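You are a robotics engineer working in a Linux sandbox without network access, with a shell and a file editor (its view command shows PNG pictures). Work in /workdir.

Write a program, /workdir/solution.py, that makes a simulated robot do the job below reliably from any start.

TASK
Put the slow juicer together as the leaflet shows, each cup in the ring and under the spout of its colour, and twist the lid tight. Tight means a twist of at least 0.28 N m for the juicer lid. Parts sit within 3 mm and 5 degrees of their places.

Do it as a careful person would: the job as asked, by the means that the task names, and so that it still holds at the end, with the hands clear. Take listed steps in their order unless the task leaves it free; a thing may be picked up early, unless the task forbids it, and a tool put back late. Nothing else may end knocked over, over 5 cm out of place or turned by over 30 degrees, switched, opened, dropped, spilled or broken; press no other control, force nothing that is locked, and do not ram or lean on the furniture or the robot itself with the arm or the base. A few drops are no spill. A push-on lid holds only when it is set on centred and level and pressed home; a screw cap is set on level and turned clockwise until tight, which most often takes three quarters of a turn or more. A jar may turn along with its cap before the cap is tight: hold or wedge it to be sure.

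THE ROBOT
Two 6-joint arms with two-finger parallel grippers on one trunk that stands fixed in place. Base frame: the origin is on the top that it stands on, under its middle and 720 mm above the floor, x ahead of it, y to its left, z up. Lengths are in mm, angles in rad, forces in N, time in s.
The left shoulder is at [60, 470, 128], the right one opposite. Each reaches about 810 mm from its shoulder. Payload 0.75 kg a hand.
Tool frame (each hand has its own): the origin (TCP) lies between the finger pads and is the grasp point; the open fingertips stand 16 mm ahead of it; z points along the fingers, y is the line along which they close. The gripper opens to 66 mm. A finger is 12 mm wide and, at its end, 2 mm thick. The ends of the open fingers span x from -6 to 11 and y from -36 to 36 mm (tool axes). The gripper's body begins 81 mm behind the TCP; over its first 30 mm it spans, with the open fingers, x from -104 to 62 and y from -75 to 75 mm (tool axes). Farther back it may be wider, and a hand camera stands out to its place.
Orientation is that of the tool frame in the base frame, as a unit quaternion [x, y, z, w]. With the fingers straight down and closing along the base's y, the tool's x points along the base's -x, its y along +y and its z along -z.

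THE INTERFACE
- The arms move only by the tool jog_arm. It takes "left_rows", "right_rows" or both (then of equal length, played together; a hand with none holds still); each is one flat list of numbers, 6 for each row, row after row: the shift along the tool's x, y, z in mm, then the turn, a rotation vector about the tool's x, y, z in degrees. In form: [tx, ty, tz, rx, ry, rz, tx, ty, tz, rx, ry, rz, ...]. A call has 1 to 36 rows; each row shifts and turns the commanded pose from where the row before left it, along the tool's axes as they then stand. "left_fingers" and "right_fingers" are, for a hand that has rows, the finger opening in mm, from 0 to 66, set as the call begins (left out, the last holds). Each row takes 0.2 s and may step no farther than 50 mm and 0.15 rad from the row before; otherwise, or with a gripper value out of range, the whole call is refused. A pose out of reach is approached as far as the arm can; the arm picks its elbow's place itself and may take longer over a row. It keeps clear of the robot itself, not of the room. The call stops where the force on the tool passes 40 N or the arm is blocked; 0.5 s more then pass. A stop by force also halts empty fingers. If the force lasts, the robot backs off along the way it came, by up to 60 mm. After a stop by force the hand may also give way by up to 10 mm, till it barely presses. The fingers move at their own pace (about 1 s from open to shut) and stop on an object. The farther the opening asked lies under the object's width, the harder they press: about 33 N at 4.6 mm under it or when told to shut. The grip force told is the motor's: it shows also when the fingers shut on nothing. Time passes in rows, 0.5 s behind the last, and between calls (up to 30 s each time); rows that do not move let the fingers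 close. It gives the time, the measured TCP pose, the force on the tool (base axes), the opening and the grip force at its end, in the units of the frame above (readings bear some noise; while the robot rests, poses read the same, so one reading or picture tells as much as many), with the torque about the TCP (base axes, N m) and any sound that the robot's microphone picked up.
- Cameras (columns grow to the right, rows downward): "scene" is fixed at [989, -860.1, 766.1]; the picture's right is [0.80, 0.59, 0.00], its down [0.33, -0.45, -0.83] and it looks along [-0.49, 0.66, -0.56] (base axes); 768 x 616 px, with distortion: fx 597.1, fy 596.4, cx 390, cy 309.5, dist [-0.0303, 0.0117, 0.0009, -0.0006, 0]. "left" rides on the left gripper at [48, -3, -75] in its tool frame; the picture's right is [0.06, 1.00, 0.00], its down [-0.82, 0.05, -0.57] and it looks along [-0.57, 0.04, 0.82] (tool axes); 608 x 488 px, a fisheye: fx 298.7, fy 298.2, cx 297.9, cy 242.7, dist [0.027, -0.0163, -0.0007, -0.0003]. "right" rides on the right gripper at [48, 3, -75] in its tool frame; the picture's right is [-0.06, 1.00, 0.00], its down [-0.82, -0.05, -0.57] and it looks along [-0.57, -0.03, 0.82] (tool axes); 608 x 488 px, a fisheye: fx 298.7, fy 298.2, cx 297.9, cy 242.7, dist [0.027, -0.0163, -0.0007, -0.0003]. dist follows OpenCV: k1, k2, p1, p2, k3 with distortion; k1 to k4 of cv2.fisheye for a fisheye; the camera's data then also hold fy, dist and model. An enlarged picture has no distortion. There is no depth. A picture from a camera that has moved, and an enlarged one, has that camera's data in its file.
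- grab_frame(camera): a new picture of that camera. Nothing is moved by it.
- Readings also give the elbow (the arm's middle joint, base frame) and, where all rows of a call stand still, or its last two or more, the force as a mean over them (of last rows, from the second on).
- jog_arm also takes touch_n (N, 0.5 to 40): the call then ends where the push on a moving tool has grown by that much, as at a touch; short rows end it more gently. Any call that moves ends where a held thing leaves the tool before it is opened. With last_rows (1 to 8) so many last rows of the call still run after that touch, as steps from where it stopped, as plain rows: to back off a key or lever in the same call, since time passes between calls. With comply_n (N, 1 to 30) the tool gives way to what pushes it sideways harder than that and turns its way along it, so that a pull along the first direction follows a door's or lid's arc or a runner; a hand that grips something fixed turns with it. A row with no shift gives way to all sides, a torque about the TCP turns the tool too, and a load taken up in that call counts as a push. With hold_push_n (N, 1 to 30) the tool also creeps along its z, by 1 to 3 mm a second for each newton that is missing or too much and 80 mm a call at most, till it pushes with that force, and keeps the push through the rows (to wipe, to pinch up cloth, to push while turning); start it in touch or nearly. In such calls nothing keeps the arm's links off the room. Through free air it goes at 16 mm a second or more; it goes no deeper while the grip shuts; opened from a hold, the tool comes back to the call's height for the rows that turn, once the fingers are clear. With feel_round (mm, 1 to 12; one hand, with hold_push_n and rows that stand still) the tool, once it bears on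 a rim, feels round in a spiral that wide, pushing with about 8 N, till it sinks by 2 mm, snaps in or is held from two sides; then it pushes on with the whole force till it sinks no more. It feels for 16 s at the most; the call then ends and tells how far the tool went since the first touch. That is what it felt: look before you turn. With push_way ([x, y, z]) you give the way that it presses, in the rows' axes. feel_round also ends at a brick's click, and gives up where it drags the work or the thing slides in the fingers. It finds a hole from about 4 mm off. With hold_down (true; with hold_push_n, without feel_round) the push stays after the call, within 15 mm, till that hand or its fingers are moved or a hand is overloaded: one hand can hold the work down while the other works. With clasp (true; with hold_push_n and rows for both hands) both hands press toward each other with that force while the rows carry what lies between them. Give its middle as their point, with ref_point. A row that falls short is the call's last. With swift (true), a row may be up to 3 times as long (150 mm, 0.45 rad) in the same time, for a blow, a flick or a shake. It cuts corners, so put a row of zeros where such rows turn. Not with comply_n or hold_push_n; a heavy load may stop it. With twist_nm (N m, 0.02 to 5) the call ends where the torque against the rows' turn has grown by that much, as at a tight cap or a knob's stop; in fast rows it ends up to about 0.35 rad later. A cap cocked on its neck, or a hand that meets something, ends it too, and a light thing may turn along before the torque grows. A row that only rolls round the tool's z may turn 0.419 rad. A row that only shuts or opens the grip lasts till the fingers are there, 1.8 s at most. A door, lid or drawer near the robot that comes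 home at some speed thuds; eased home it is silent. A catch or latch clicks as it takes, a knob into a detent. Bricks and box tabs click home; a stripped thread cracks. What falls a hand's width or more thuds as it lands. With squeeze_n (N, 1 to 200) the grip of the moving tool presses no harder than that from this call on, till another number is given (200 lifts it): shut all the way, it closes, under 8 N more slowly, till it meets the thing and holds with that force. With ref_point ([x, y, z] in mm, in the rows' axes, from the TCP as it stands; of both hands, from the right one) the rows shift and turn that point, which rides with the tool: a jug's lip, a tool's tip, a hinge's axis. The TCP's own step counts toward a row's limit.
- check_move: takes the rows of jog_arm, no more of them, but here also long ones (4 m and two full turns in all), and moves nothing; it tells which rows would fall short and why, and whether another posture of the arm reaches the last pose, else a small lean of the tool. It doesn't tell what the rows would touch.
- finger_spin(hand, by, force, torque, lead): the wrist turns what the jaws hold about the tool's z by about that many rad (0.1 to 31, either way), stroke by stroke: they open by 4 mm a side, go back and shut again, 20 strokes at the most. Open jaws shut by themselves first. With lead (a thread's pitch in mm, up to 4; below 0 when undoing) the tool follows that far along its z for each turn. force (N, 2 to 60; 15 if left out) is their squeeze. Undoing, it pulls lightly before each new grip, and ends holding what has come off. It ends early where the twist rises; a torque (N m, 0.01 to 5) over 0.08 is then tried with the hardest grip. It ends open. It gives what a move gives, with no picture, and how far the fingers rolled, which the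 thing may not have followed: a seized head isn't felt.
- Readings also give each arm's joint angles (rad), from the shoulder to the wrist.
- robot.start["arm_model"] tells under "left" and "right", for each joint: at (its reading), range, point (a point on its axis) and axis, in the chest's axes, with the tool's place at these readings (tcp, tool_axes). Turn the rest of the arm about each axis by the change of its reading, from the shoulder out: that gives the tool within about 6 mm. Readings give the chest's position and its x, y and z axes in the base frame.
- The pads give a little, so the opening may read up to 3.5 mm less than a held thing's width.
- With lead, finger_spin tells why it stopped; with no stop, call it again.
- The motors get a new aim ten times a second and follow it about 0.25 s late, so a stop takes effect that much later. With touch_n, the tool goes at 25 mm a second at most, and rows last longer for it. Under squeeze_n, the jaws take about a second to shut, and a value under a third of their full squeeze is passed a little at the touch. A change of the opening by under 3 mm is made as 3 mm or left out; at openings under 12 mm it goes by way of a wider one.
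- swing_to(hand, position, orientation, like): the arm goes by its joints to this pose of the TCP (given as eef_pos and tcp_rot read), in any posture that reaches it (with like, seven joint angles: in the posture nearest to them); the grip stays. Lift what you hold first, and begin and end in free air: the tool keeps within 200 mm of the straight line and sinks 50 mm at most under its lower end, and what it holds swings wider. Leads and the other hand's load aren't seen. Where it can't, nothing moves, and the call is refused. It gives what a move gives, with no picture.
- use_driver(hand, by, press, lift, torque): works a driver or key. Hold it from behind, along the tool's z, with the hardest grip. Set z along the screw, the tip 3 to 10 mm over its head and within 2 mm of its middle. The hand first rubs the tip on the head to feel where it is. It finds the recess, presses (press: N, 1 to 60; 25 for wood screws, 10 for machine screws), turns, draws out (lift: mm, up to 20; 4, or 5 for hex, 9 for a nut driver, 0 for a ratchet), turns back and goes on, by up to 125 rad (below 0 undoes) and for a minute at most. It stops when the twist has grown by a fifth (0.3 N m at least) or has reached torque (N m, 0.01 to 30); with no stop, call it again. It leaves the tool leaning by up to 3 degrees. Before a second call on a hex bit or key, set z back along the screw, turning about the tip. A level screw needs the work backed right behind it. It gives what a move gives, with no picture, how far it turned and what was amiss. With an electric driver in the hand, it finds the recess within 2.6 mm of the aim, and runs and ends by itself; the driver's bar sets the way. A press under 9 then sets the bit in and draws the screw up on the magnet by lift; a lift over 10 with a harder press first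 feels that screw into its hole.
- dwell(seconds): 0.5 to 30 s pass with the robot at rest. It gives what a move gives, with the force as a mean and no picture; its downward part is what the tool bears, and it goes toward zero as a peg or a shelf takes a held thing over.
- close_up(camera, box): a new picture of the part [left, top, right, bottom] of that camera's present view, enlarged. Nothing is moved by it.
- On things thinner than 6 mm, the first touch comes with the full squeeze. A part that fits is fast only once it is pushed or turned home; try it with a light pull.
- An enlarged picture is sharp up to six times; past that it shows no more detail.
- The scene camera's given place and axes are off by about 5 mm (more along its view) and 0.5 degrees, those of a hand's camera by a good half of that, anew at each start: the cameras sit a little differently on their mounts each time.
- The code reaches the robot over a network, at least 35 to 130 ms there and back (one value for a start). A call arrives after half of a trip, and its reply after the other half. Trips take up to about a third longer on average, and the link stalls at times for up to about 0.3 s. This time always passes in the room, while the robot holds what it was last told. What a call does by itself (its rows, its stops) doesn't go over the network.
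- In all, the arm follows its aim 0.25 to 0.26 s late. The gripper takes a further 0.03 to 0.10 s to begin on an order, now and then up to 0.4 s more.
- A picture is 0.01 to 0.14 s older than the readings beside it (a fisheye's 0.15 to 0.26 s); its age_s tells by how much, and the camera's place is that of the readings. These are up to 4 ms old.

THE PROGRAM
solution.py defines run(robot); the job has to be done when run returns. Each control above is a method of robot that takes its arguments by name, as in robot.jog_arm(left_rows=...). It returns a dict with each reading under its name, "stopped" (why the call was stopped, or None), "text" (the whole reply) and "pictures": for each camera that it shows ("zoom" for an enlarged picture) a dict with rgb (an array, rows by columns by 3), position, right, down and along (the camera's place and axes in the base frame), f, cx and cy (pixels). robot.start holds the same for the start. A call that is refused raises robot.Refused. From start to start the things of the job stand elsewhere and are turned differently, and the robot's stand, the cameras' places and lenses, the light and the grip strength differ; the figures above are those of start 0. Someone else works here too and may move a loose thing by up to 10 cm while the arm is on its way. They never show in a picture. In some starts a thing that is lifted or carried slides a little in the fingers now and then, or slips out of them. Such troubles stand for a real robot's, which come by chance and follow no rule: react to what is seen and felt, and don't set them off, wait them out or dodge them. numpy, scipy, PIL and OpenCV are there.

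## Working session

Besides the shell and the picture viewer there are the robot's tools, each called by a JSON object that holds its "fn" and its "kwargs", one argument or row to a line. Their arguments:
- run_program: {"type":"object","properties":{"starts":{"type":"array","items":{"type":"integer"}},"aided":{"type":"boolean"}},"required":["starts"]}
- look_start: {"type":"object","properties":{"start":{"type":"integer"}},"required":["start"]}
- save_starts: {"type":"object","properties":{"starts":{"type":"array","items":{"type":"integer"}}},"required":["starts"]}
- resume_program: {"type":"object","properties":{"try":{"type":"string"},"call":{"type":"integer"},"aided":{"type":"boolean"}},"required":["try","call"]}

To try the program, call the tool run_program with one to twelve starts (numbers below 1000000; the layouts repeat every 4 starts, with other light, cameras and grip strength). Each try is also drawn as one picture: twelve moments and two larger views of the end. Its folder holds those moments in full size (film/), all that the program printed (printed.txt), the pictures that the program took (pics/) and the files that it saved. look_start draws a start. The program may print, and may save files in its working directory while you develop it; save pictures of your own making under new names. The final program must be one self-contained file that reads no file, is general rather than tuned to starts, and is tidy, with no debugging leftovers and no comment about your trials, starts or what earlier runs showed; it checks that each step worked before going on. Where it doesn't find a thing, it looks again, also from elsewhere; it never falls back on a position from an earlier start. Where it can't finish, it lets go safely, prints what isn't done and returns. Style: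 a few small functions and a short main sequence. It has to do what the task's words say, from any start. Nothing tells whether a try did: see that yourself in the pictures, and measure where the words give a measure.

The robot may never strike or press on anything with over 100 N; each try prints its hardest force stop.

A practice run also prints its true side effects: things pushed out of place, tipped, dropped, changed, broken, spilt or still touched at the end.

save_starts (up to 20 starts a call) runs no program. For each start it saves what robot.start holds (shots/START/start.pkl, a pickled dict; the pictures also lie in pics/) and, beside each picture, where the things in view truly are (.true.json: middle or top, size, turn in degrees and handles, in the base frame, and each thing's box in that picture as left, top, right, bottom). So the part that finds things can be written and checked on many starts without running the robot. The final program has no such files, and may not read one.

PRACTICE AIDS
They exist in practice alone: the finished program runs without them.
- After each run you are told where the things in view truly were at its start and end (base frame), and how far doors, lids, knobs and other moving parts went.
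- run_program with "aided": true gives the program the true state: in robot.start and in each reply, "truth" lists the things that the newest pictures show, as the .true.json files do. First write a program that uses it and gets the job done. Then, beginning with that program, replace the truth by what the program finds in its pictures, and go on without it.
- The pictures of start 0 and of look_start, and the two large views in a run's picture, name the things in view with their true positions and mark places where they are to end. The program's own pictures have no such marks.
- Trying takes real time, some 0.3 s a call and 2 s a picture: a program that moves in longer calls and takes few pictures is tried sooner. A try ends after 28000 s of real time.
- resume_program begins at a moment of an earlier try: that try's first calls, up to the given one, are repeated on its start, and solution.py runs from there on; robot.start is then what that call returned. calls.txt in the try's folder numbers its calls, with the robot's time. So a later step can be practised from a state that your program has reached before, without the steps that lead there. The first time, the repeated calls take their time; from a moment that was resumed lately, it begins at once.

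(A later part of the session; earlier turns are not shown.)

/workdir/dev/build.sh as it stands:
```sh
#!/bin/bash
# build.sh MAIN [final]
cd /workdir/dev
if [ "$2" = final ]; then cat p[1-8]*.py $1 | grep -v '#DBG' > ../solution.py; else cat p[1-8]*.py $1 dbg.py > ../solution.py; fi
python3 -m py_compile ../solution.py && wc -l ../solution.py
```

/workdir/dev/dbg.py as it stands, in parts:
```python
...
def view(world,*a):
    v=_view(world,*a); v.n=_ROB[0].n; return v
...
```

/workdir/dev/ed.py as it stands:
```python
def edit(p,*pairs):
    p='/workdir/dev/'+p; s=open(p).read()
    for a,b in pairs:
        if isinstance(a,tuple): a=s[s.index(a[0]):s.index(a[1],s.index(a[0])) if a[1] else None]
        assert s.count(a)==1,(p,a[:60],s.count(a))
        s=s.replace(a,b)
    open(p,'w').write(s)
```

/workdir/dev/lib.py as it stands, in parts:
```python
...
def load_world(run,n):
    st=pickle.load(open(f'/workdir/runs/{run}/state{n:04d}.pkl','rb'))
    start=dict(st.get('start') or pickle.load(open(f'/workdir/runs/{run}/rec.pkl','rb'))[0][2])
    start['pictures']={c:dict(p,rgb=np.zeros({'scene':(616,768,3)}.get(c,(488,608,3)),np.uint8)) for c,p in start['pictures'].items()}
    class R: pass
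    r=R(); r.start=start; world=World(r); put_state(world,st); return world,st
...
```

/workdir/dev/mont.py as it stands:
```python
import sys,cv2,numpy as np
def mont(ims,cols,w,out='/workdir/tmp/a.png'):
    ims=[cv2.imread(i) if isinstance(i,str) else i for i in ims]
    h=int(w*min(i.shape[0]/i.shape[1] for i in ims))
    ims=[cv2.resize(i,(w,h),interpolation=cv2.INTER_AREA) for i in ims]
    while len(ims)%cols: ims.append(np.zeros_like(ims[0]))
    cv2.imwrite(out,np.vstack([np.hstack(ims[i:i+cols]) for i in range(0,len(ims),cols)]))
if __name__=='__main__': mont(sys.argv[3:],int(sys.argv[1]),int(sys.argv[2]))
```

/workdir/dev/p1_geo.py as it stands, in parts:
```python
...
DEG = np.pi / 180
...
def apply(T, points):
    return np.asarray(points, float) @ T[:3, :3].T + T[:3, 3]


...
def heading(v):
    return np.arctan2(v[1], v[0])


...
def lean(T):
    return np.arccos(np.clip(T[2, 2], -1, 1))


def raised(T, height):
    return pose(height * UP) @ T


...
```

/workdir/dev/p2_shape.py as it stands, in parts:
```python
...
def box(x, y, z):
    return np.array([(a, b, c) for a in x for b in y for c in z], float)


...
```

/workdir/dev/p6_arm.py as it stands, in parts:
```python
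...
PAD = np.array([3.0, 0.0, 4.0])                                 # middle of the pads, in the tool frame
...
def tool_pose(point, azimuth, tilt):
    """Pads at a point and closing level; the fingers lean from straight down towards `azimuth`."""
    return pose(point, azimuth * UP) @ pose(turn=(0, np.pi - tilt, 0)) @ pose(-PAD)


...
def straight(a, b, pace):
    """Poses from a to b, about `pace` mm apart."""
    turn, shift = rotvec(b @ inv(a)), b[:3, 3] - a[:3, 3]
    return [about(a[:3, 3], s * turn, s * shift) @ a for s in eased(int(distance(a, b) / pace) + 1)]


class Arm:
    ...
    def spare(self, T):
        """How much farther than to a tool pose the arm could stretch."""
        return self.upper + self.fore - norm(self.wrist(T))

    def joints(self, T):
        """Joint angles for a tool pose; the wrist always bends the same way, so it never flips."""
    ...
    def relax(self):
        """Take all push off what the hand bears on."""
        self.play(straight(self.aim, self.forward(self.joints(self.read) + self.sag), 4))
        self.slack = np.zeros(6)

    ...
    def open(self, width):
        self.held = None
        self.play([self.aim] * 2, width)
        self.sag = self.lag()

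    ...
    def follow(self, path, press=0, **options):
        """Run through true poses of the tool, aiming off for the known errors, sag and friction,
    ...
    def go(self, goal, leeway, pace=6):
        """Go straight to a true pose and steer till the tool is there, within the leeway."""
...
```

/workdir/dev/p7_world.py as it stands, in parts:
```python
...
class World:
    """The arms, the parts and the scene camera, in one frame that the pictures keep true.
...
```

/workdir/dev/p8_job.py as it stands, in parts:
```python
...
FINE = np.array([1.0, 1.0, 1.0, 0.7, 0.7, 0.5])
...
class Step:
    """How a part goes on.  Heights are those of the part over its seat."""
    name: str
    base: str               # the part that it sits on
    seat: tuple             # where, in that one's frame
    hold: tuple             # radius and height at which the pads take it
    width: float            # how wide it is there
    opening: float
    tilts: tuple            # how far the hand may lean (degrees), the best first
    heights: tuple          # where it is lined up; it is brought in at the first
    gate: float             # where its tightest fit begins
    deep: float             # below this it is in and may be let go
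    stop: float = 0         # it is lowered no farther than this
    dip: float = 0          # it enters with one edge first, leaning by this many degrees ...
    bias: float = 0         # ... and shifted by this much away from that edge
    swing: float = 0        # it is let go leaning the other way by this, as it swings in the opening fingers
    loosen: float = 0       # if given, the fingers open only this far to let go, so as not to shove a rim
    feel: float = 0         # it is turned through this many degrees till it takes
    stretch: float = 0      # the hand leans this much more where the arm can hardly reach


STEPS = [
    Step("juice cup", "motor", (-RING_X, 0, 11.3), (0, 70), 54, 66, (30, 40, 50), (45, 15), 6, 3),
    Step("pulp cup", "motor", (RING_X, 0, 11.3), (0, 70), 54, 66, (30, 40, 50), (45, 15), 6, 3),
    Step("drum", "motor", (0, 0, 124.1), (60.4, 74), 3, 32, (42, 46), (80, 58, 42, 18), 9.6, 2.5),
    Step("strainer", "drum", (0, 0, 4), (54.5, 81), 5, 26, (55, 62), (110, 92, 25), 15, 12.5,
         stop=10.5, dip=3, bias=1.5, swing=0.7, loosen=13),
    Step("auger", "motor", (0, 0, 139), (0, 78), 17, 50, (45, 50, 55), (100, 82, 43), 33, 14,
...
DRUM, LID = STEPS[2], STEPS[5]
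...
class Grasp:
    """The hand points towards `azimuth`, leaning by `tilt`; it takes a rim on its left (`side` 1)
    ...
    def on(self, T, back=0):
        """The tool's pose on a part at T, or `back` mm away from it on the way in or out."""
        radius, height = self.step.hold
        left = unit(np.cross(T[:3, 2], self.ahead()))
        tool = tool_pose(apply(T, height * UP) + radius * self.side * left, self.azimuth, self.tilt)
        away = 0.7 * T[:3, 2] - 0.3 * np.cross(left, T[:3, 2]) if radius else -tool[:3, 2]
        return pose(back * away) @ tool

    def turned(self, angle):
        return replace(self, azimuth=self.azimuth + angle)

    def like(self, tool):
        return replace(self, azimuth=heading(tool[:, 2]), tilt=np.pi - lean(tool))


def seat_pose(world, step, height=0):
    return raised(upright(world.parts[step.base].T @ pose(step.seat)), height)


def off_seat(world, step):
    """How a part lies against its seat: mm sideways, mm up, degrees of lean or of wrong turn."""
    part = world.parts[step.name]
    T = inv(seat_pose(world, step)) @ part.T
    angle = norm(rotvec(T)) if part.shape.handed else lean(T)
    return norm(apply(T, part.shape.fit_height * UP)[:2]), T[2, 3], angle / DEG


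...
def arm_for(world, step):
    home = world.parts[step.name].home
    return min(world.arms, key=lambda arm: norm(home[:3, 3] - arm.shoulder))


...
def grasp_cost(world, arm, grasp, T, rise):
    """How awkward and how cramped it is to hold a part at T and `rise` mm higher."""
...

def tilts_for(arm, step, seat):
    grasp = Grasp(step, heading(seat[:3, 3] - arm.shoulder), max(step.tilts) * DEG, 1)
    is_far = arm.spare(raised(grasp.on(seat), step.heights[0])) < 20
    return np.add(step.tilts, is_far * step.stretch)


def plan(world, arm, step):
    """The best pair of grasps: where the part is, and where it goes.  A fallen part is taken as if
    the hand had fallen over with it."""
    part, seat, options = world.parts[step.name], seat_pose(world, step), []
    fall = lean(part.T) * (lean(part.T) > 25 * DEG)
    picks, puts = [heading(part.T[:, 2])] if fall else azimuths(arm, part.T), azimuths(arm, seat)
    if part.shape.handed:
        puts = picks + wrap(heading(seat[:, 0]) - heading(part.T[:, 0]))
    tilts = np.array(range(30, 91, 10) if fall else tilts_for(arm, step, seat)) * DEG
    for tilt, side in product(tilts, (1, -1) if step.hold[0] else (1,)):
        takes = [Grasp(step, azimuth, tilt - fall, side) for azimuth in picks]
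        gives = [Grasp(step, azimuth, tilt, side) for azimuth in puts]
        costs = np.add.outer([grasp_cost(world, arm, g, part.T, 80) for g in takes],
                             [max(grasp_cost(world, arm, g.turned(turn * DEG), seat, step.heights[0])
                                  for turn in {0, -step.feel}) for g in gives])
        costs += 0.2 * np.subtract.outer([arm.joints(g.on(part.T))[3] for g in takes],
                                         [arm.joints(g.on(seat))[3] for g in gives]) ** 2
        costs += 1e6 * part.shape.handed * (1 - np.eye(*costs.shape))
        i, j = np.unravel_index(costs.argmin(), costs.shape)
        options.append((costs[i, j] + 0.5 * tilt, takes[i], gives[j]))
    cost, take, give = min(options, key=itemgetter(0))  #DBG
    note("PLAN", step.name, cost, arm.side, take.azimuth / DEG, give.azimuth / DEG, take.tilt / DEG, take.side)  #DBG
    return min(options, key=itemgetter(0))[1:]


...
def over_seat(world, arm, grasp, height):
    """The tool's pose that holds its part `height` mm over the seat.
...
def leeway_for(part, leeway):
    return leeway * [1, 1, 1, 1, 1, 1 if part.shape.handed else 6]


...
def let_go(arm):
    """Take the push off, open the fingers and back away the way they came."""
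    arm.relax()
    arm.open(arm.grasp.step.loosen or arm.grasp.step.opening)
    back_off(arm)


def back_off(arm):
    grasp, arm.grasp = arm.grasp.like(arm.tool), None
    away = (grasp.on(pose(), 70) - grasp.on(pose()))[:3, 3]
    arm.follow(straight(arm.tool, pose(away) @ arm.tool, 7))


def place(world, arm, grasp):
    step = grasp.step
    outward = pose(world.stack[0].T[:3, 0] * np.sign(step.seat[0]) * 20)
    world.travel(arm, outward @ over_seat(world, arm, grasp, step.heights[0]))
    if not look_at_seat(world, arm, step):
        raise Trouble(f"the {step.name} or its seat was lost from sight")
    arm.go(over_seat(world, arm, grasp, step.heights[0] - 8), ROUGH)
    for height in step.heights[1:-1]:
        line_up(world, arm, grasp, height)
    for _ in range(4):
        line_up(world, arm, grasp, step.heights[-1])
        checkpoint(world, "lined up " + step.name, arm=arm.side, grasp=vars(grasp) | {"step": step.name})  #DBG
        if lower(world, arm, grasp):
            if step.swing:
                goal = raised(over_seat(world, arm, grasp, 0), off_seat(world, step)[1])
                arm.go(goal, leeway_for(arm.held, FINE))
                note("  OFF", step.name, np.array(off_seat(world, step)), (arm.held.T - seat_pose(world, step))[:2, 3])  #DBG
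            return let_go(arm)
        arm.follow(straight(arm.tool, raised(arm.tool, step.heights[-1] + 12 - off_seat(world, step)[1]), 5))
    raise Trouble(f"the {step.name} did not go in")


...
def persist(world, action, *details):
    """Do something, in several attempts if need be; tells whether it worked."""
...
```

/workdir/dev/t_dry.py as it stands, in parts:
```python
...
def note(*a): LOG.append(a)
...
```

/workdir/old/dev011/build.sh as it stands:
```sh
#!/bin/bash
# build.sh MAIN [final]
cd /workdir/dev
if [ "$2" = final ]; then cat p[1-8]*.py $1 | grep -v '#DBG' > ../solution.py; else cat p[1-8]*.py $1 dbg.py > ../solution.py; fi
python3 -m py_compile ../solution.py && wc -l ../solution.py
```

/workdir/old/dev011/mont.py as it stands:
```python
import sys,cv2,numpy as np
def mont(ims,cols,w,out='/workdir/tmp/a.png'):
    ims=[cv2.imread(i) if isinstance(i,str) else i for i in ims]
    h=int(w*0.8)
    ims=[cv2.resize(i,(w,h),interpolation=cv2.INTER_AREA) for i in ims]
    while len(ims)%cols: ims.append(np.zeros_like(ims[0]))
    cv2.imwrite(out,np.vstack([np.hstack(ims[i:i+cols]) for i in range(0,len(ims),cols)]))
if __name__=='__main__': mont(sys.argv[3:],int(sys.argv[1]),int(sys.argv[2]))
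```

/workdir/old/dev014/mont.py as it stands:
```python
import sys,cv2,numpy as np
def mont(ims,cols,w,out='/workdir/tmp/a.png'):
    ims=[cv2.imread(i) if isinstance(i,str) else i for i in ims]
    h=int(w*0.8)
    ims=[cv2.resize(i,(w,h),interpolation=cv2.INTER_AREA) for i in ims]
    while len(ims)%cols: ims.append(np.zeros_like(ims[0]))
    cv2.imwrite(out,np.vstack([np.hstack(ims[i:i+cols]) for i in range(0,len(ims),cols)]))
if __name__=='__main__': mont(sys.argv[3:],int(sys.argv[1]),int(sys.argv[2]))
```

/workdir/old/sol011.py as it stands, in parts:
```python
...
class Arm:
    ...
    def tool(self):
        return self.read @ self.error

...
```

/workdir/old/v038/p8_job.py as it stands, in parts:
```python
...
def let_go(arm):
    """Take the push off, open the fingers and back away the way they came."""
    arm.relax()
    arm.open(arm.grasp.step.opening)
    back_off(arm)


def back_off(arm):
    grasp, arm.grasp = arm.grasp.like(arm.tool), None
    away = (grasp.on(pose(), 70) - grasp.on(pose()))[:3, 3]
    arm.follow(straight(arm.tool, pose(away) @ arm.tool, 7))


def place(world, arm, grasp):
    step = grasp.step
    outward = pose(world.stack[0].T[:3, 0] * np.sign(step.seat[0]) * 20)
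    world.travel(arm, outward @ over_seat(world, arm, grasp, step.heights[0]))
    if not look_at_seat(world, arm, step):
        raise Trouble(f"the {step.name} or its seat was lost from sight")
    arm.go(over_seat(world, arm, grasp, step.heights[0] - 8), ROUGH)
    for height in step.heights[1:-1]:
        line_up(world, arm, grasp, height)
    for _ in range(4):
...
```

```bash
cd /workdir && python3 - <<'EOF'
exec(open('dev/ed.py').read())
edit('p8_job.py',
("    loosen: float = 0       # if given, the fingers open only this far to let go, so as not to shove a rim\n",
 "    pry: float = 0          # the hand then leans this far, till the fingers lie flat on the rim\n"),
("swing=0.7, loosen=13)","swing=0.7, pry=80)"),
('''    def like(self, tool):
''','''    def last(self):
        """The grasp as it may end up when its part is let go."""
        return replace(self.turned(-self.step.feel * DEG), tilt=max(self.tilt, self.step.pry * DEG))

    def like(self, tool):
'''),
('''                             [max(grasp_cost(world, arm, g.turned(turn * DEG), seat, step.heights[0])
                                  for turn in {0, -step.feel}) for g in gives])
''','''                             [max(grasp_cost(world, arm, g, seat, step.heights[0])
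                                  for g in (give, give.last())) for give in gives])
'''),
('''def tilts_for(arm, step, seat):
''','''def tilts_for(arm, step, seat):
    """How far the hand may lean at a seat: farther if the arm can hardly reach over it."""
'''),
("    arm.open(arm.grasp.step.loosen or arm.grasp.step.opening)\n    back_off(arm)\n",
'''    arm.open(arm.grasp.step.opening)
    back_off(arm)


def drop_in(world, arm, grasp):
    """Let a part drop the last bit, as the fingers do not fit between it and the drum.  They open
    only a little and are then laid flat on the rim, which levers out a tip that is caught there."""
    step = grasp.step
    arm.go(raised(over_seat(world, arm, grasp, 0), off_seat(world, step)[1]), leeway_for(arm.held, FINE))
    note("  OFF", step.name, np.array(off_seat(world, step)), (arm.held.T - seat_pose(world, step))[:2, 3])  #DBG
    arm.relax()
    arm.open(step.opening / 2)
    probe(world, arm, "open")  #DBG
    flat = tool_pose(apply(arm.tool, PAD), heading(arm.tool[:, 2]), step.pry * DEG)
    arm.follow(straight(arm.tool, flat, 5))
    probe(world, arm, "flat")  #DBG
    back_off(arm)
    probe(world, arm, "off")  #DBG
'''),
(("            if step.swing:\n","        arm.follow(straight(arm.tool, raised(arm.tool, step.heights[-1] + 12"),
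"            return drop_in(world, arm, grasp) if step.pry else let_go(arm)\n"),
)
EOF
cat >> dev/dbg.py <<'EOF'

def probe(world,arm,tag):
    r=world.robot
    if not r.truth: return
    world.view(None,apply(arm.tool,box((-25,25),(-25,25),(-20,30)))); t=r.truth; m=t['motor']
    note('PROBE',tag,*[f"{k[0]}:z{t[k]['centre'][2]:.0f} t{t[k].get('tilt',0):.0f}" for k in('drum','strainer')],f"yaw{t['drum']['yaw']-m['yaw']:.0f}",'motor',m['centre'][:2],f"tilt{180-lean(arm.tool)/DEG:.0f} tip{apply(arm.tool,[9.1,0,16])[2]-209.1:.1f} q45",arm.joints(arm.read)[3:5],np.array(arm.angles)[4:6],'F',arm.force)
EOF
cat > dev/m_pry.py <<'EOF'
STEPS[3].stop=8.5
def run(robot):
    world = World(robot)
    if persist(world, get_ready):
        persist(world, mount, STEPS[2]) and persist(world, mount, STEPS[3])
EOF
grep -n 'def probe\|def note\|def show\|def checkpoint' dev/lib.py dev/t_dry.py; cat dev/t_dry.py | head -60; dev/build.sh m_pry.py
```

```text
dev/lib.py:5:def note(*a): print(*[f"{x:.2f}" if isinstance(x,(float,np.floating)) else x for x in a])
dev/lib.py:6:def show(*a): pass
dev/t_dry.py:5:def note(*a): LOG.append(a)
dev/t_dry.py:6:def checkpoint(*a,**k): pass
"""Kinematic dry run of the whole job on jittered layouts: t_dry.py FIRST COUNT SCALE"""
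exec(open('/workdir/dev/lib.py').read())
from multiprocessing import Pool
LOG=[]; PLAY[:]=1e-7; Arm.error=lambda s,T:np.eye(4); Arm.reset_aim=lambda s:None
def note(*a): LOG.append(a)
def checkpoint(*a,**k): pass
class Fake:
    Refused=KeyError
    def __init__(s,start): s.start=start; s.T={k:rd(start,k) for k in('left','right')}; s.w={'left':66,'right':66}; s.spare=999
    def reply(s):
        o={'stopped':None}
        for k,T in s.T.items(): o|={k+'_width':s.w[k],k+'_joint angles':[0]*7,k+'_contact_force':[0]*3,k+'_ft_torque':[0,0,0],k+'_tcp_rot':Rotation.from_matrix(T[:3,:3]).as_quat(),k+'_eef_pos':T[:3,3]}
        return o
    def jog_arm(s,**a):
        for arm in s.world.arms:
            k=arm.side
            for row in np.reshape(a.get(k+'_rows',[]),(-1,6)):
                s.T[k]=s.T[k]@motion(row); s.spare=min(s.spare,arm.upper+arm.fore-norm(arm.wrist(s.T[k])))
            if k+'_fingers' in a: s.w[k]=a[k+'_fingers'] or arm.grasp.step.width
        return s.reply()
    def swing_to(s,hand,position,orientation,like): s.T[hand]=pose(position,Rotation.from_quat(orientation).as_rotvec()); return s.reply()
World.view=lambda *a:None; World.review=lambda *a:None; World.take_bearings=lambda *a:True
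def _look(self,views,*a,**k):
    for arm in filter(None,views): arm.seen=arm.read
    return True
World.look=_look
def is_only_mesh(*a): return False
def lower(world,arm,grasp):
    if grasp.step.feel:
        arm.go(over_seat(world,arm,grasp,30),FINE); turn_part(world,arm,arm.held,grasp.step.feel*DEG,0); grasp=grasp.like(arm.tool)
    arm.go(over_seat(world,arm,grasp,grasp.step.stop),FINE); return True
N=[0]
def is_screwed_down(*a): return True
def stroke(world,arm,lid,torque): turn_part(world,arm,lid,STROKE,0); N[0]+=1; return N[0]%2==0
def layout(seed,k):
    r=np.random.default_rng(seed); u=lambda a:r.uniform(-a,a)*k
    for _ in range(200):
        m=pose((480+u(35),-30+u(40),0),(90+u(12))*DEG*UP); w=pose((475+u(25),-340+u(30),8),(90+u(12))*DEG*UP); g=pose((463+u(25),300+u(40),8),(90+u(12))*DEG*UP)
        if m[1,3]-w[1,3]>280 and g[1,3]-m[1,3]>290: break
    P={'motor':m}
    for n,(x,y) in {'juice cup':(78,-70),'drum':(-60,0),'auger':(78,60)}.items(): P[n]=w@pose((y,-x,0))
    for n,(x,y) in {'pulp cup':(85,78),'strainer':(75,-62),'pusher':(-75,-86),'lid':(-62,54)}.items(): P[n]=g@pose((y,-x,0))
    return P
def one(arg):
    seed,k=arg; LOG.clear()
    w0,st=load_world('035_start57',22); rob=Fake(w0.robot.start); world=rob.world=World(rob)
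    world.parts={n:Body(SHAPES[n],T,n) for n,T in layout(seed,k).items()}; world.stack=[world.parts['motor']]
    for arm in world.arms: world.park(arm)
    m=world.stack[0].T; out=[]; bad=False
    jobs=[(mount,s) for s in STEPS]; jobs.insert(-1,(tighten,LID))
    for f,s in jobs:
        rob.spare=999; LOG.clear()
        try: f(world,s); t=''
        except Trouble as e:
            t='!'+str(e)[-22:].replace(' ','_'); bad=True
            for a in world.arms: a.held=a.grasp=None; rob.T[a.side]=a.aim=tool_pose(a.shoulder+[250,0,200],0,.2); rob.w[a.side]=66; a.take(rob.reply())
            world.parts[s.name].T=seat_pose(world,s)
            if f is mount and not s.seat[0]: world.stack.append(world.parts[s.name])
        gap=min([a[3] for a in LOG if a[0]=='travel'] or [99]); tilt=[a[6] for a in LOG if a[0]=='PLAN']
        if t or gap<12 or rob.spare<12: out.append(f"{s.name[:4]}[t{tilt[0] if tilt else 0:.0f} g{gap:.0f} s{rob.spare:.0f}]{t}")
1738 ../solution.py
```

```bash
cd /workdir && grep -c 'def probe' dev/dbg.py && grep -n 'pry' dev/p8_job.py | cut -c1-130 && (grep -q 'def probe' dev/lib.py || sed -i 's/^def show(\*a): pass/def show(*a): pass\ndef probe(*a): pass/' dev/lib.py) && tail -8 dev/t_dry.py && time python3 dev/t_dry.py 0 24 1 2>&1 | tail -12 | cut -c1-160
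```

```text
1
28:    pry: float = 0          # the hand then leans this far, till the fingers lie flat on the rim
38:         stop=10.5, dip=3, bias=1.5, swing=0.7, pry=80),
75:        return replace(self.turned(-self.step.feel * DEG), tilt=max(self.tilt, self.step.pry * DEG))
345:    flat = tool_pose(apply(arm.tool, PAD), heading(arm.tool[:, 2]), step.pry * DEG)
371:            return drop_in(world, arm, grasp) if step.pry else let_go(arm)
            if f is mount and not s.seat[0]: world.stack.append(world.parts[s.name])
        gap=min([a[3] for a in LOG if a[0]=='travel'] or [99]); tilt=[a[6] for a in LOG if a[0]=='PLAN']
        if t or gap<12 or rob.spare<12: out.append(f"{s.name[:4]}[t{tilt[0] if tilt else 0:.0f} g{gap:.0f} s{rob.spare:.0f}]{t}")
    return bad,f"{seed} ({m[0,3]:.0f},{m[1,3]:.0f},{heading(m[:,0])/DEG:.0f}) "+' '.join(out) if out else ''
if __name__=='__main__':
    a,n,k=int(sys.argv[1]),int(sys.argv[2]),float(sys.argv[3])
    with Pool(2) as p: res=p.map(one,[(s,k) for s in range(a,a+n)])
    print(sum(b for b,_ in res),'of',n,'failed'); print('\n'.join([t for b,t in sorted(res,key=lambda x:-x[0]) if t][:int(sys.argv[4]) if sys.argv[4:] else 20]))
0 of 24 failed
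0 (510,-5,78) auge[t55 g28 s9]
4 (511,-29,101) stra[t62 g28 s6]
10 (512,-53,98) push[t80 g28 s9]
12 (505,-70,91) stra[t62 g1 s5] push[t80 g28 s9]
13 (514,-47,98) push[t80 g28 s12]
17 (504,-57,91) push[t80 g28 s11]
real	0m27.834s
user	0m53.511s
sys	0m0.329s
```

```bash
cd /workdir && sed -i 's/^N=\[0\]$/N=[0]\nimport os; exec(os.environ.get("PATCH",""))/' dev/t_dry.py && for p in "STEPS[3].pry=0" "" "STEPS[3].stretch=6"; do echo "== $p"; PATCH="$p" python3 dev/t_dry.py 0 80 1.2 80 2>&1 | grep 'failed\|stra' | sed 's/ push\[[^]]*\]$//; s/ auge\[[^]]*\]//' | cut -c1-100 | tr '\n' ';'; echo; done
```

```text
== STEPS[3].pry=0
0 of 80 failed;6 (509,-36,94) stra[t62 g28 s7];10 (518,-58,99) stra[t62 g28 s6];13 (521,-51,99) stra[t62 g11 s9];14 (508,-43,96) stra[t62 g28 s10];17 (509,-63,92) stra[t62 g28 s8];25 (452,-78,82) stra[t62 g28 s10];27 (504,-35,94) stra[t62 g28 s10];42 (503,-36,100) stra[t62 g28 s10];63 (521,-31,90) stra[t62 g28 s4];64 (517,-28,77) stra[t62 g28 s8];70 (458,-77,86) stra[t62 g28 s8];74 (513,-28,95) stra[t62 g28 s10];79 (515,-71,102) stra[t62 g26 s8];
== 
1 of 80 failed;13 (521,-51,99) stra[t62 g-8 s79]!_hand_has_no_clear_way;5 (522,-15,82) stra[t62 g28 s10];6 (509,-36,94) stra[t62 g28 s2];10 (518,-58,99) stra[t62 g28 s6];14 (508,-43,96) stra[t62 g28 s10];17 (509,-63,92) stra[t62 g28 s8];27 (504,-35,94) stra[t62 g28 s6];63 (521,-31,90) stra[t62 g9 s11];64 (517,-28,77) stra[t62 g28 s3];70 (458,-77,86) stra[t62 g28 s3];79 (515,-71,102) stra[t62 g26 s8];
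== STEPS[3].stretch=6
0 of 80 failed;5 (522,-15,82) stra[t62 g28 s10];6 (509,-36,94) stra[t62 g28 s2];14 (508,-43,96) stra[t62 g28 s10];27 (504,-35,94) stra[t62 g28 s6];63 (521,-31,90) stra[t62 g9 s11];64 (517,-28,77) stra[t62 g28 s3];70 (458,-77,86) stra[t62 g28 s3];
```

```bash
cd /workdir && cat > dev/t_spare.py <<'EOF'
exec(open('/workdir/dev/lib.py').read())
def note(*a): print('   ',*[f"{x:.1f}" if isinstance(x,(float,np.floating)) else x for x in a])
for s in (48,49,50,51,52,53,54,55):
    run=f'035_start{s}'; n=int(sorted(glob.glob(f'/workdir/runs/{run}/state*.pkl'))[0][-8:-4]); w,st=load_world(run,n)
    out=[]
    for step in STEPS[3:5]:
        w.parts['drum'].T=seat_pose(w,DRUM); arm=arm_for(w,step); seat=seat_pose(w,step)
        g=Grasp(step, heading(seat[:3, 3] - arm.shoulder), max(step.tilts) * DEG, 1)
        out.append(arm.spare(raised(g.on(seat), step.heights[0])))
    print(s,w.parts['motor'].T[:2,3].round(),np.round(out))
    if s<52:
        for p in (0,80): STEPS[3].pry=p; plan(w,arm_for(w,STEPS[3]),STEPS[3])
EOF
python3 dev/t_spare.py
```

```text
48 [462. -58.] [39. 93.]
    PLAN strainer 10.3 left 11.8 -32.7 62.0 1
    PLAN strainer 10.3 left 11.8 -32.7 62.0 1
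49 [460. -44.] [49. 86.]
    PLAN strainer 10.2 left 3.3 -22.1 62.0 1
    PLAN strainer 10.2 left 3.3 -22.1 62.0 1
50 [496. -23.] [43. 53.]
    PLAN strainer 10.6 left 14.8 -38.5 62.0 -1
    PLAN strainer 10.6 left 14.8 -38.5 62.0 -1
51 [476. -48.] [38. 79.]
    PLAN strainer 10.6 left -67.4 -71.3 62.0 -1
    PLAN strainer 10.6 left -67.4 -71.3 62.0 -1
52 [469. -54.] [37. 86.]
53 [477. -51.] [36. 80.]
54 [493. -25.] [43. 56.]
55 [465. -47.] [44. 84.]
```

```bash
cd /workdir && python3 - <<'EOF'
exec(open('dev/ed.py').read())
edit('p8_job.py',("swing=0.7, pry=80)","swing=0.7, pry=80, stretch=6)"),("step.heights[0])) < 20","step.heights[0])) < 28"))
EOF
python3 dev/t_dry.py 0 80 1.2 80 2>&1 | grep 'failed\|stra\|!' | sed 's/ push\[[^]]*\]$//; s/ auge\[[^]]*\]$//' | cut -c1-100 | tr '\n' ';'; dev/build.sh m_pry.py
```

```text
0 of 80 failed;5 (522,-15,82) stra[t62 g28 s10];27 (504,-35,94) stra[t62 g28 s6];64 (517,-28,77) stra[t62 g28 s3];70 (458,-77,86) stra[t62 g28 s3];1738 ../solution.py
```

{"fn": "run_program", "kwargs": {
  "starts": [64,65,66,67,68,69,70,71],
  "aided": true
}}

```text
start 64: the program ran to its end; ended at 267 s after 195 calls; force stops 0; side effects: none; picture: runs/044_start64/film.png
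truly, at the start (base frame, mm): juicer motor middle [470.0, -50.0, 87.0], turned 89.0 degrees; juice cup middle [537.0, -410.0, 56.0], turned 90.0 degrees; pulp cup middle [548.0, 354.0, 56.0], turned 99.0 degrees; juicer drum middle [399.0, -340.0, 51.0], turned 90.0 degrees; juicer strainer middle [560.0, 215.0, 46.0], turned 99.0 degrees; juicer auger middle [537.0, -280.0, 51.0], turned 90.0 degrees; juicer pusher middle [416.0, 168.0, 50.0], turned 99.0 degrees; juicer lid middle [407.0, 308.0, 51.0], turned 99.0 degrees; grey draining board middle [477.0, 264.0, 4.0], turned 99.0 degrees; white draining board middle [459.0, -340.0, 4.0], turned 90.0 degrees; juicer leaflet middle [187.0, -25.0, 133.0], turned 95.0 degrees
truly, at the end (base frame, mm): juicer motor middle [470.0, -50.0, 87.0], turned 89.0 degrees; juice cup middle [537.0, -410.0, 56.0], turned 90.0 degrees; pulp cup middle [548.0, 357.0, 56.0], turned 100.0 degrees; juicer drum middle [470.0, -49.0, 168.0], turned 90.0 degrees; juicer strainer middle [470.0, -49.0, 167.0], turned -41.0 degrees; juicer auger middle [537.0, -280.0, 51.0], turned 90.0 degrees; juicer pusher middle [416.0, 168.0, 50.0], turned 99.0 degrees; juicer lid middle [405.0, 309.0, 51.0], turned 99.0 degrees; juicer leaflet middle [187.0, -25.0, 133.0], turned 95.0 degrees; grey draining board middle [477.0, 264.0, 4.0], turned 99.0 degrees; white draining board middle [459.0, -340.0, 4.0], turned 90.0 degrees
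trouble: stopped in row 14 (left hand): the held thing left the tool; the commanded pose is now the measured one
trouble: a place is out of the left arm's reach

start 65: the program ran to its end; ended at 231 s after 182 calls; force stops 0; side effects: none; picture: runs/044_start65/film.png
truly, at the start (base frame, mm): juicer motor middle [469.0, -45.0, 87.0], turned 86.0 degrees; juice cup middle [572.0, -418.0, 56.0], turned 97.0 degrees; pulp cup middle [537.0, 378.0, 56.0], turned 90.0 degrees; juicer drum middle [426.0, -366.0, 51.0], turned 97.0 degrees; juicer strainer middle [528.0, 238.0, 46.0], turned 90.0 degrees; juicer auger middle [556.0, -289.0, 51.0], turned 97.0 degrees; juicer pusher middle [378.0, 214.0, 50.0], turned 90.0 degrees; juicer lid middle [391.0, 354.0, 51.0], turned 90.0 degrees; grey draining board middle [453.0, 300.0, 4.0], turned 90.0 degrees; white draining board middle [486.0, -358.0, 4.0], turned 97.0 degrees; juicer leaflet middle [173.0, -33.0, 133.0], turned 92.0 degrees
truly, at the end (base frame, mm): juicer motor middle [469.0, -45.0, 87.0], turned 86.0 degrees; juice cup middle [572.0, -418.0, 56.0], turned 97.0 degrees; pulp cup middle [537.0, 378.0, 56.0], turned 90.0 degrees; juicer drum middle [470.0, -46.0, 168.0], turned 86.0 degrees; juicer strainer middle [470.0, -45.0, 167.0], turned 31.0 degrees; juicer auger middle [556.0, -289.0, 51.0], turned 97.0 degrees; juicer pusher middle [378.0, 214.0, 50.0], turned 90.0 degrees; juicer lid middle [391.0, 354.0, 51.0], turned 90.0 degrees; juicer leaflet middle [173.0, -33.0, 133.0], turned 92.0 degrees; white draining board middle [486.0, -358.0, 4.0], turned 97.0 degrees
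trouble: stopped in row 7 (right hand): the held thing left the tool; the commanded pose is now the measured one

start 66: the program ran to its end; ended at 174 s after 143 calls; force stops 0; side effects: none; picture: runs/044_start66/film.png
truly, at the start (base frame, mm): juicer motor middle [500.0, -16.0, 87.0], turned 81.0 degrees; juice cup middle [556.0, -403.0, 56.0], turned 93.0 degrees; pulp cup middle [542.0, 398.0, 56.0], turned 90.0 degrees; juicer drum middle [415.0, -340.0, 51.0], turned 93.0 degrees; juicer strainer middle [532.0, 258.0, 46.0], turned 90.0 degrees; juicer auger middle [550.0, -273.0, 51.0], turned 93.0 degrees; juicer pusher middle [382.0, 234.0, 50.0], turned 90.0 degrees; juicer lid middle [395.0, 374.0, 51.0], turned 90.0 degrees; grey draining board middle [457.0, 320.0, 4.0], turned 90.0 degrees; white draining board middle [475.0, -337.0, 4.0], turned 93.0 degrees; juicer leaflet middle [164.0, -14.0, 133.0], turned 91.0 degrees
truly, at the end (base frame, mm): juicer motor middle [500.0, -16.0, 87.0], turned 81.0 degrees; juice cup middle [556.0, -403.0, 56.0], turned 93.0 degrees; pulp cup middle [542.0, 398.0, 56.0], turned 90.0 degrees; juicer drum middle [500.0, -17.0, 168.0], turned 81.0 degrees; juicer strainer middle [501.0, -17.0, 167.0], turned 35.0 degrees; juicer auger middle [550.0, -273.0, 51.0], turned 93.0 degrees; juicer pusher middle [382.0, 234.0, 50.0], turned 90.0 degrees; juicer lid middle [395.0, 374.0, 51.0], turned 90.0 degrees; juicer leaflet middle [164.0, -14.0, 133.0], turned 91.0 degrees; white draining board middle [475.0, -337.0, 4.0], turned 93.0 degrees; grey draining board middle [457.0, 320.0, 4.0], turned 90.0 degrees

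start 67: the program ran to its end; ended at 179 s after 165 calls; force stops 0; side effects: none; picture: runs/044_start67/film.png
truly, at the start (base frame, mm): juicer motor middle [469.0, -45.0, 87.0], turned 88.0 degrees; juice cup middle [553.0, -410.0, 56.0], turned 90.0 degrees; pulp cup middle [561.0, 362.0, 56.0], turned 81.0 degrees; juicer drum middle [415.0, -340.0, 51.0], turned 90.0 degrees; juicer strainer middle [529.0, 226.0, 46.0], turned 81.0 degrees; juicer auger middle [553.0, -280.0, 51.0], turned 90.0 degrees; juicer pusher middle [378.0, 227.0, 50.0], turned 81.0 degrees; juicer lid middle [413.0, 363.0, 51.0], turned 81.0 degrees; grey draining board middle [465.0, 299.0, 4.0], turned 81.0 degrees; white draining board middle [475.0, -340.0, 4.0], turned 90.0 degrees; juicer leaflet middle [169.0, -58.0, 133.0], turned 86.0 degrees
truly, at the end (base frame, mm): juicer motor middle [469.0, -45.0, 87.0], turned 88.0 degrees; juice cup middle [553.0, -410.0, 56.0], turned 90.0 degrees; pulp cup middle [561.0, 362.0, 56.0], turned 81.0 degrees; juicer drum middle [469.0, -45.0, 168.0], turned 88.0 degrees; juicer strainer middle [469.0, -45.0, 167.0], turned 69.0 degrees; juicer auger middle [553.0, -280.0, 51.0], turned 90.0 degrees; juicer pusher middle [378.0, 227.0, 50.0], turned 81.0 degrees; juicer lid middle [413.0, 363.0, 51.0], turned 81.0 degrees; juicer leaflet middle [169.0, -58.0, 133.0], turned 86.0 degrees; white draining board middle [475.0, -340.0, 4.0], turned 90.0 degrees; grey draining board middle [465.0, 299.0, 4.0], turned 81.0 degrees

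start 68: the program ran to its end; ended at 312 s after 246 calls; force stops 0; side effects: none; picture: runs/044_start68/film.png
truly, at the start (base frame, mm): juicer motor middle [470.0, -50.0, 87.0], turned 89.0 degrees; juice cup middle [537.0, -410.0, 56.0], turned 90.0 degrees; pulp cup middle [548.0, 354.0, 56.0], turned 99.0 degrees; juicer drum middle [399.0, -340.0, 51.0], turned 90.0 degrees; juicer strainer middle [561.0, 214.0, 46.0], turned 99.0 degrees; juicer auger middle [537.0, -280.0, 51.0], turned 90.0 degrees; juicer pusher middle [416.0, 168.0, 50.0], turned 99.0 degrees; juicer lid middle [407.0, 308.0, 51.0], turned 99.0 degrees; juicer leaflet middle [187.0, -25.0, 133.0], turned 95.0 degrees; grey draining board middle [477.0, 264.0, 4.0], turned 99.0 degrees; white draining board middle [459.0, -340.0, 4.0], turned 90.0 degrees
truly, at the end (base frame, mm): juicer motor middle [470.0, -50.0, 87.0], turned 89.0 degrees; juice cup middle [537.0, -410.0, 56.0], turned 90.0 degrees; pulp cup middle [548.0, 354.0, 56.0], turned 99.0 degrees; juicer drum middle [468.0, -50.0, 168.0], turned 89.0 degrees; juicer strainer middle [469.0, -51.0, 167.0], turned 13.0 degrees; juicer auger middle [537.0, -280.0, 51.0], turned 90.0 degrees; juicer pusher middle [416.0, 168.0, 50.0], turned 99.0 degrees; juicer lid middle [407.0, 308.0, 51.0], turned 99.0 degrees; juicer leaflet middle [187.0, -25.0, 133.0], turned 95.0 degrees; white draining board middle [459.0, -340.0, 4.0], turned 90.0 degrees; grey draining board middle [477.0, 264.0, 4.0], turned 99.0 degrees
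trouble: a place is out of the left arm's reach
trouble: a place is out of the left arm's reach

start 69: the program ran to its end; ended at 197 s after 158 calls; force stops 0; side effects: none; picture: runs/044_start69/film.png
truly, at the start (base frame, mm): juicer motor middle [469.0, -45.0, 87.0], turned 86.0 degrees; juice cup middle [572.0, -418.0, 56.0], turned 97.0 degrees; pulp cup middle [537.0, 378.0, 56.0], turned 90.0 degrees; juicer drum middle [426.0, -366.0, 51.0], turned 97.0 degrees; juicer strainer middle [528.0, 238.0, 46.0], turned 90.0 degrees; juicer auger middle [556.0, -289.0, 51.0], turned 97.0 degrees; juicer pusher middle [378.0, 214.0, 50.0], turned 90.0 degrees; juicer lid middle [391.0, 354.0, 51.0], turned 90.0 degrees; grey draining board middle [453.0, 300.0, 4.0], turned 90.0 degrees; white draining board middle [486.0, -358.0, 4.0], turned 97.0 degrees
truly, at the end (base frame, mm): juicer motor middle [469.0, -45.0, 87.0], turned 86.0 degrees; juice cup middle [572.0, -418.0, 56.0], turned 97.0 degrees; pulp cup middle [537.0, 378.0, 56.0], turned 90.0 degrees; juicer drum middle [468.0, -46.0, 168.0], turned 86.0 degrees; juicer strainer middle [468.0, -46.0, 167.0], turned 39.0 degrees; juicer auger middle [556.0, -289.0, 51.0], turned 97.0 degrees; juicer pusher middle [378.0, 214.0, 50.0], turned 90.0 degrees; juicer lid middle [391.0, 354.0, 51.0], turned 90.0 degrees; juicer leaflet middle [173.0, -33.0, 133.0], turned 92.0 degrees; white draining board middle [486.0, -358.0, 4.0], turned 97.0 degrees

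start 70: the program ran to its end; ended at 192 s after 183 calls; force stops 0; side effects: none; picture: runs/044_start70/film.png
truly, at the start (base frame, mm): juicer motor middle [500.0, -16.0, 87.0], turned 81.0 degrees; juice cup middle [556.0, -403.0, 56.0], turned 93.0 degrees; pulp cup middle [542.0, 398.0, 56.0], turned 90.0 degrees; juicer drum middle [415.0, -340.0, 51.0], turned 93.0 degrees; juicer strainer middle [532.0, 258.0, 46.0], turned 90.0 degrees; juicer auger middle [550.0, -273.0, 51.0], turned 93.0 degrees; juicer pusher middle [382.0, 234.0, 50.0], turned 90.0 degrees; juicer lid middle [395.0, 374.0, 51.0], turned 90.0 degrees; grey draining board middle [457.0, 320.0, 4.0], turned 90.0 degrees; juicer leaflet middle [164.0, -14.0, 133.0], turned 91.0 degrees; white draining board middle [475.0, -337.0, 4.0], turned 93.0 degrees
truly, at the end (base frame, mm): juicer motor middle [500.0, -16.0, 87.0], turned 81.0 degrees; juice cup middle [556.0, -403.0, 56.0], turned 93.0 degrees; pulp cup middle [542.0, 398.0, 56.0], turned 90.0 degrees; juicer drum middle [500.0, -17.0, 168.0], turned 81.0 degrees; juicer strainer middle [500.0, -17.0, 167.0], turned 40.0 degrees; juicer auger middle [550.0, -273.0, 51.0], turned 93.0 degrees; juicer pusher middle [382.0, 234.0, 50.0], turned 90.0 degrees; juicer lid middle [395.0, 374.0, 51.0], turned 90.0 degrees; juicer leaflet middle [164.0, -14.0, 133.0], turned 91.0 degrees; white draining board middle [475.0, -337.0, 4.0], turned 93.0 degrees; grey draining board middle [457.0, 320.0, 4.0], turned 90.0 degrees

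start 71: the program ran to its end; ended at 178 s after 141 calls; force stops 0; side effects: none; picture: runs/044_start71/film.png
truly, at the start (base frame, mm): juicer motor middle [469.0, -45.0, 87.0], turned 88.0 degrees; juice cup middle [553.0, -410.0, 56.0], turned 90.0 degrees; pulp cup middle [561.0, 362.0, 56.0], turned 81.0 degrees; juicer drum middle [415.0, -340.0, 51.0], turned 90.0 degrees; juicer strainer middle [529.0, 226.0, 46.0], turned 81.0 degrees; juicer auger middle [553.0, -280.0, 51.0], turned 90.0 degrees; juicer pusher middle [378.0, 227.0, 50.0], turned 81.0 degrees; juicer lid middle [413.0, 363.0, 51.0], turned 81.0 degrees; juicer leaflet middle [169.0, -58.0, 133.0], turned 86.0 degrees; grey draining board middle [465.0, 299.0, 4.0], turned 81.0 degrees; white draining board middle [475.0, -340.0, 4.0], turned 90.0 degrees
truly, at the end (base frame, mm): juicer motor middle [469.0, -45.0, 87.0], turned 88.0 degrees; juice cup middle [553.0, -410.0, 56.0], turned 90.0 degrees; pulp cup middle [561.0, 362.0, 56.0], turned 81.0 degrees; juicer drum middle [468.0, -45.0, 168.0], turned 88.0 degrees; juicer strainer middle [468.0, -45.0, 167.0], turned 67.0 degrees; juicer auger middle [553.0, -280.0, 51.0], turned 90.0 degrees; juicer pusher middle [378.0, 227.0, 50.0], turned 81.0 degrees; juicer lid middle [413.0, 363.0, 51.0], turned 81.0 degrees; juicer leaflet middle [169.0, -58.0, 133.0], turned 86.0 degrees; white draining board middle [475.0, -340.0, 4.0], turned 90.0 degrees; grey draining board middle [465.0, 299.0, 4.0], turned 81.0 degrees
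```

```bash
cd /workdir; for d in runs/044_start*; do echo "== $d"; grep 'PROBE' $d/log.txt | cut -c1-140 | sed 's/PROBE //; s/motor //'; done; for s in 64 68; do grep -B7 -A1 'TROUBLE a place' runs/044_start$s/log.txt | cut -c1-170; done
```

```text
== runs/044_start64
[188|259] open d:z168 t0 s:z167 t0 yaw2 [470.0, -50.0] tilt59 tip0.9 q45 [0.7 0.6] [-0.7  0.6] F [-3.1  2.6 -1.7]
[190|264] flat d:z168 t0 s:z167 t0 yaw1 [470.0, -50.0] tilt80 tip7.0 q45 [1.9 0.5] [-1.9  0.5] F [-0.5  0.   4.1]
[192|266] off d:z168 t0 s:z167 t0 yaw1 [470.0, -50.0] tilt80 tip51.2 q45 [1.8 0.5] [-1.7  0.5] F [ 3.  -4.5 -0.9]
== runs/044_start65
[175|224] open d:z168 t0 s:z167 t0 yaw0 [469.0, -45.0] tilt64 tip1.5 q45 [0.8 0.4] [-0.8  0.4] F [ 0.7  1.  -0.9]
[177|228] flat d:z168 t0 s:z167 t0 yaw0 [469.0, -45.0] tilt80 tip6.5 q45 [2.  0.4] [-2.   0.4] F [ 0.8 -0.7  4. ]
[179|230] off d:z168 t0 s:z167 t0 yaw0 [469.0, -45.0] tilt80 tip50.8 q45 [1.8 0.3] [-1.8  0.3] F [ 3.5 -6.  -1.2]
== runs/044_start66
[136|167] open d:z168 t0 s:z167 t0 yaw-1 [500.0, -16.0] tilt64 tip-0.4 q45 [0.7 0.4] [-0.8  0.4] F [-0.1  2.3  0.2]
[138|171] flat d:z168 t0 s:z167 t0 yaw0 [500.0, -16.0] tilt80 tip6.6 q45 [2.  0.3] [-2.   0.3] F [-0.2  1.2  5.1]
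[140|174] off d:z168 t0 s:z167 t0 yaw0 [500.0, -16.0] tilt79 tip45.5 q45 [1.8 0.3] [-1.8  0.3] F [ 4.  -4.9 -2.6]
== runs/044_start67
[158|171] open d:z168 t0 s:z167 t0 yaw0 [469.0, -45.0] tilt59 tip-0.4 q45 [-0.7  0.5] [0.7 0.5] F [ 1.   1.2 -0.4]
[160|176] flat d:z168 t0 s:z167 t0 yaw0 [469.0, -45.0] tilt80 tip7.6 q45 [-1.9  0.5] [1.9 0.5] F [ 0.4 -1.1  3.3]
[162|179] off d:z168 t0 s:z167 t0 yaw0 [469.0, -45.0] tilt80 tip52.2 q45 [-1.7  0.5] [1.7 0.5] F [ 2.1 -3.2 -1.7]
== runs/044_start68
[239|305] open d:z168 t0 s:z167 t0 yaw0 [470.0, -50.0] tilt63 tip-1.0 q45 [0.7 0.5] [-0.7  0.5] F [ 0.8 -0.4 -1.4]
[241|309] flat d:z168 t0 s:z167 t0 yaw0 [470.0, -50.0] tilt80 tip7.0 q45 [2.  0.4] [-2.   0.4] F [ 1.3 -0.4  3.2]
[243|312] off d:z168 t0 s:z167 t0 yaw0 [470.0, -50.0] tilt80 tip54.8 q45 [1.7 0.4] [-1.7  0.4] F [ 3.2 -5.4 -1.6]
== runs/044_start69
[151|190] open d:z168 t0 s:z167 t0 yaw0 [469.0, -45.0] tilt62 tip1.2 q45 [0.8 0.5] [-0.8  0.5] F [ 0.4  1.6 -2.4]
[153|194] flat d:z168 t0 s:z167 t0 yaw0 [469.0, -45.0] tilt80 tip7.3 q45 [1.9 0.4] [-1.9  0.4] F [ 1.1 -0.6  1.5]
[155|197] off d:z168 t0 s:z167 t0 yaw0 [469.0, -45.0] tilt79 tip54.8 q45 [1.6 0.4] [-1.6  0.4] F [ 4.1 -6.  -1.2]
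== runs/044_start70
[176|186] open d:z168 t0 s:z167 t0 yaw0 [500.0, -16.0] tilt63 tip-0.5 q45 [0.8 0.4] [-0.8  0.4] F [ 0.8 -0.7  0.9]
[178|190] flat d:z168 t0 s:z167 t0 yaw1 [500.0, -16.0] tilt80 tip6.8 q45 [1.9 0.4] [-1.9  0.4] F [-0.3  0.9  5.9]
[180|192] off d:z168 t0 s:z167 t0 yaw0 [500.0, -16.0] tilt79 tip45.5 q45 [1.7 0.4] [-1.7  0.4] F [ 4.1 -6.7 -0.3]
== runs/044_start71
[134|171] open d:z168 t0 s:z167 t0 yaw0 [469.0, -45.0] tilt61 tip-0.0 q45 [-0.8  0.6] [0.8 0.6] F [ 0.8  0.7 -0.9]
[136|176] flat d:z168 t0 s:z167 t0 yaw0 [469.0, -45.0] tilt80 tip6.6 q45 [-1.8  0.5] [1.8 0.5] F [ 0.8 -1.9  3.1]
[138|178] off d:z168 t0 s:z167 t0 yaw0 [469.0, -45.0] tilt80 tip52.1 q45 [-1.7  0.5] [1.7 0.5] F [ 2.  -3.1 -1.9]
[112|135] width 5.20
[115|137]  look strainer 25.2 s:93/68,94,85|l:88/ [0.9 0.1] [0.7 0.6] [0.3 0. ] est [ 90.2 263.7  35.9   0.4] TRUE [ 90. 263.  36.   0.]
[115|137] travel left gap 28 up 217.43 15.18 q [-1.1  0.6  0.8  0.4  0.8 -0.5] 0.95
[116|142] STOPPED stopped in row 14 (left hand): the held thing left the tool; the commanded pose is now the measured one
[116|142] TEXT ['heard: thud']
[116|142] TROUBLE stopped in row 14 (left hand): the held thing left the tool; the commanded pose is now the measured one
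[116|142] CHECKPOINT trouble 116
[118|145] TROUBLE a place is out of the left arm's reach
[118|145] CHECKPOINT trouble 118
[124|150]  look strainer 26.2 s:87/88,66|l:99/92 [3.7 0.2] [1.1 0. ] [0.7 0. ] est [ 93.1 264.    7.1   0. ] TRUE [ 91. 264.   8.   0.]
[127|153]  look strainer 28.6 s:88/88,73|l:95/90 [0.4 0.3] [0.2 0. ] [1.2 0. ] est [ 93.2 264.1   7.3   0. ] TRUE [ 91. 264.   8.   0.]
[130|156]  look strainer 20.8 s:87/90,81|l:89/ [0.2 0.1] [0.4 0. ] [0.6 0. ] est [ 93.  263.9   7.    0. ] TRUE [ 91. 264.   8.   0.]
[130|156] grasp miss [ 0.9 -0.2 -0.8  0.3  0.1 -0.2]
[131|159] width 6.20
[134|161]  look strainer 22.4 s:90/86,83,74|l:88/ [0.5 0.2] [1.9 5.1] [0.1 0. ] est [ 95.  265.9  35.5   3.5] TRUE [ 92. 267.  33.   4.]
[134|161] travel left gap 28 up 218.79 13.44 q [-1.1  0.5  1.   0.5  0.7 -0.6] 0.34
[134|161] TROUBLE a place is out of the left arm's reach
[134|161] CHECKPOINT trouble 134
--
[166|211]       steer [-4.6  0.   0.  13.9  5.8 -6.5] [-8. -0.  0.] [ 1.2 -1.2 -0.3  0.4  0.4  0.4] [-0.4  1.6  0.5]
[167|212]       steer [ 0.   0.   0.   1.6  4.8 -2.2] [ 0. -0.  0.] [ 1.3 -0.4  0.8  0.7  0.1  0.5] [0.3 0.8 1.3]
[169|212]  look strainer 19.6 s:88/86,64|l:88/ [0.3 0.1] [0.4 0. ] [0.8 0. ] est [ 94.  264.8   6.9   0. ] TRUE [ 92. 265.   8.   0.]
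[169|212] grasp miss [ 1.1 -0.7  0.9  0.8  0.2  0.3]
[170|214] width 5.00
[173|216]  look strainer 21.7 s:90/87,89|l:90/ [0.1 0.2] [1.5 2.6] [0.1 0. ] est [ 96.7 265.3  34.    1. ] TRUE [ 94. 265.  34.   1.]
[173|216] travel left gap 28 up 216.56 13.02 q [-1.1  0.5  0.9  0.4  0.7 -0.5] 0.48
[173|216] TROUBLE a place is out of the left arm's reach
[173|216] CHECKPOINT trouble 173
```

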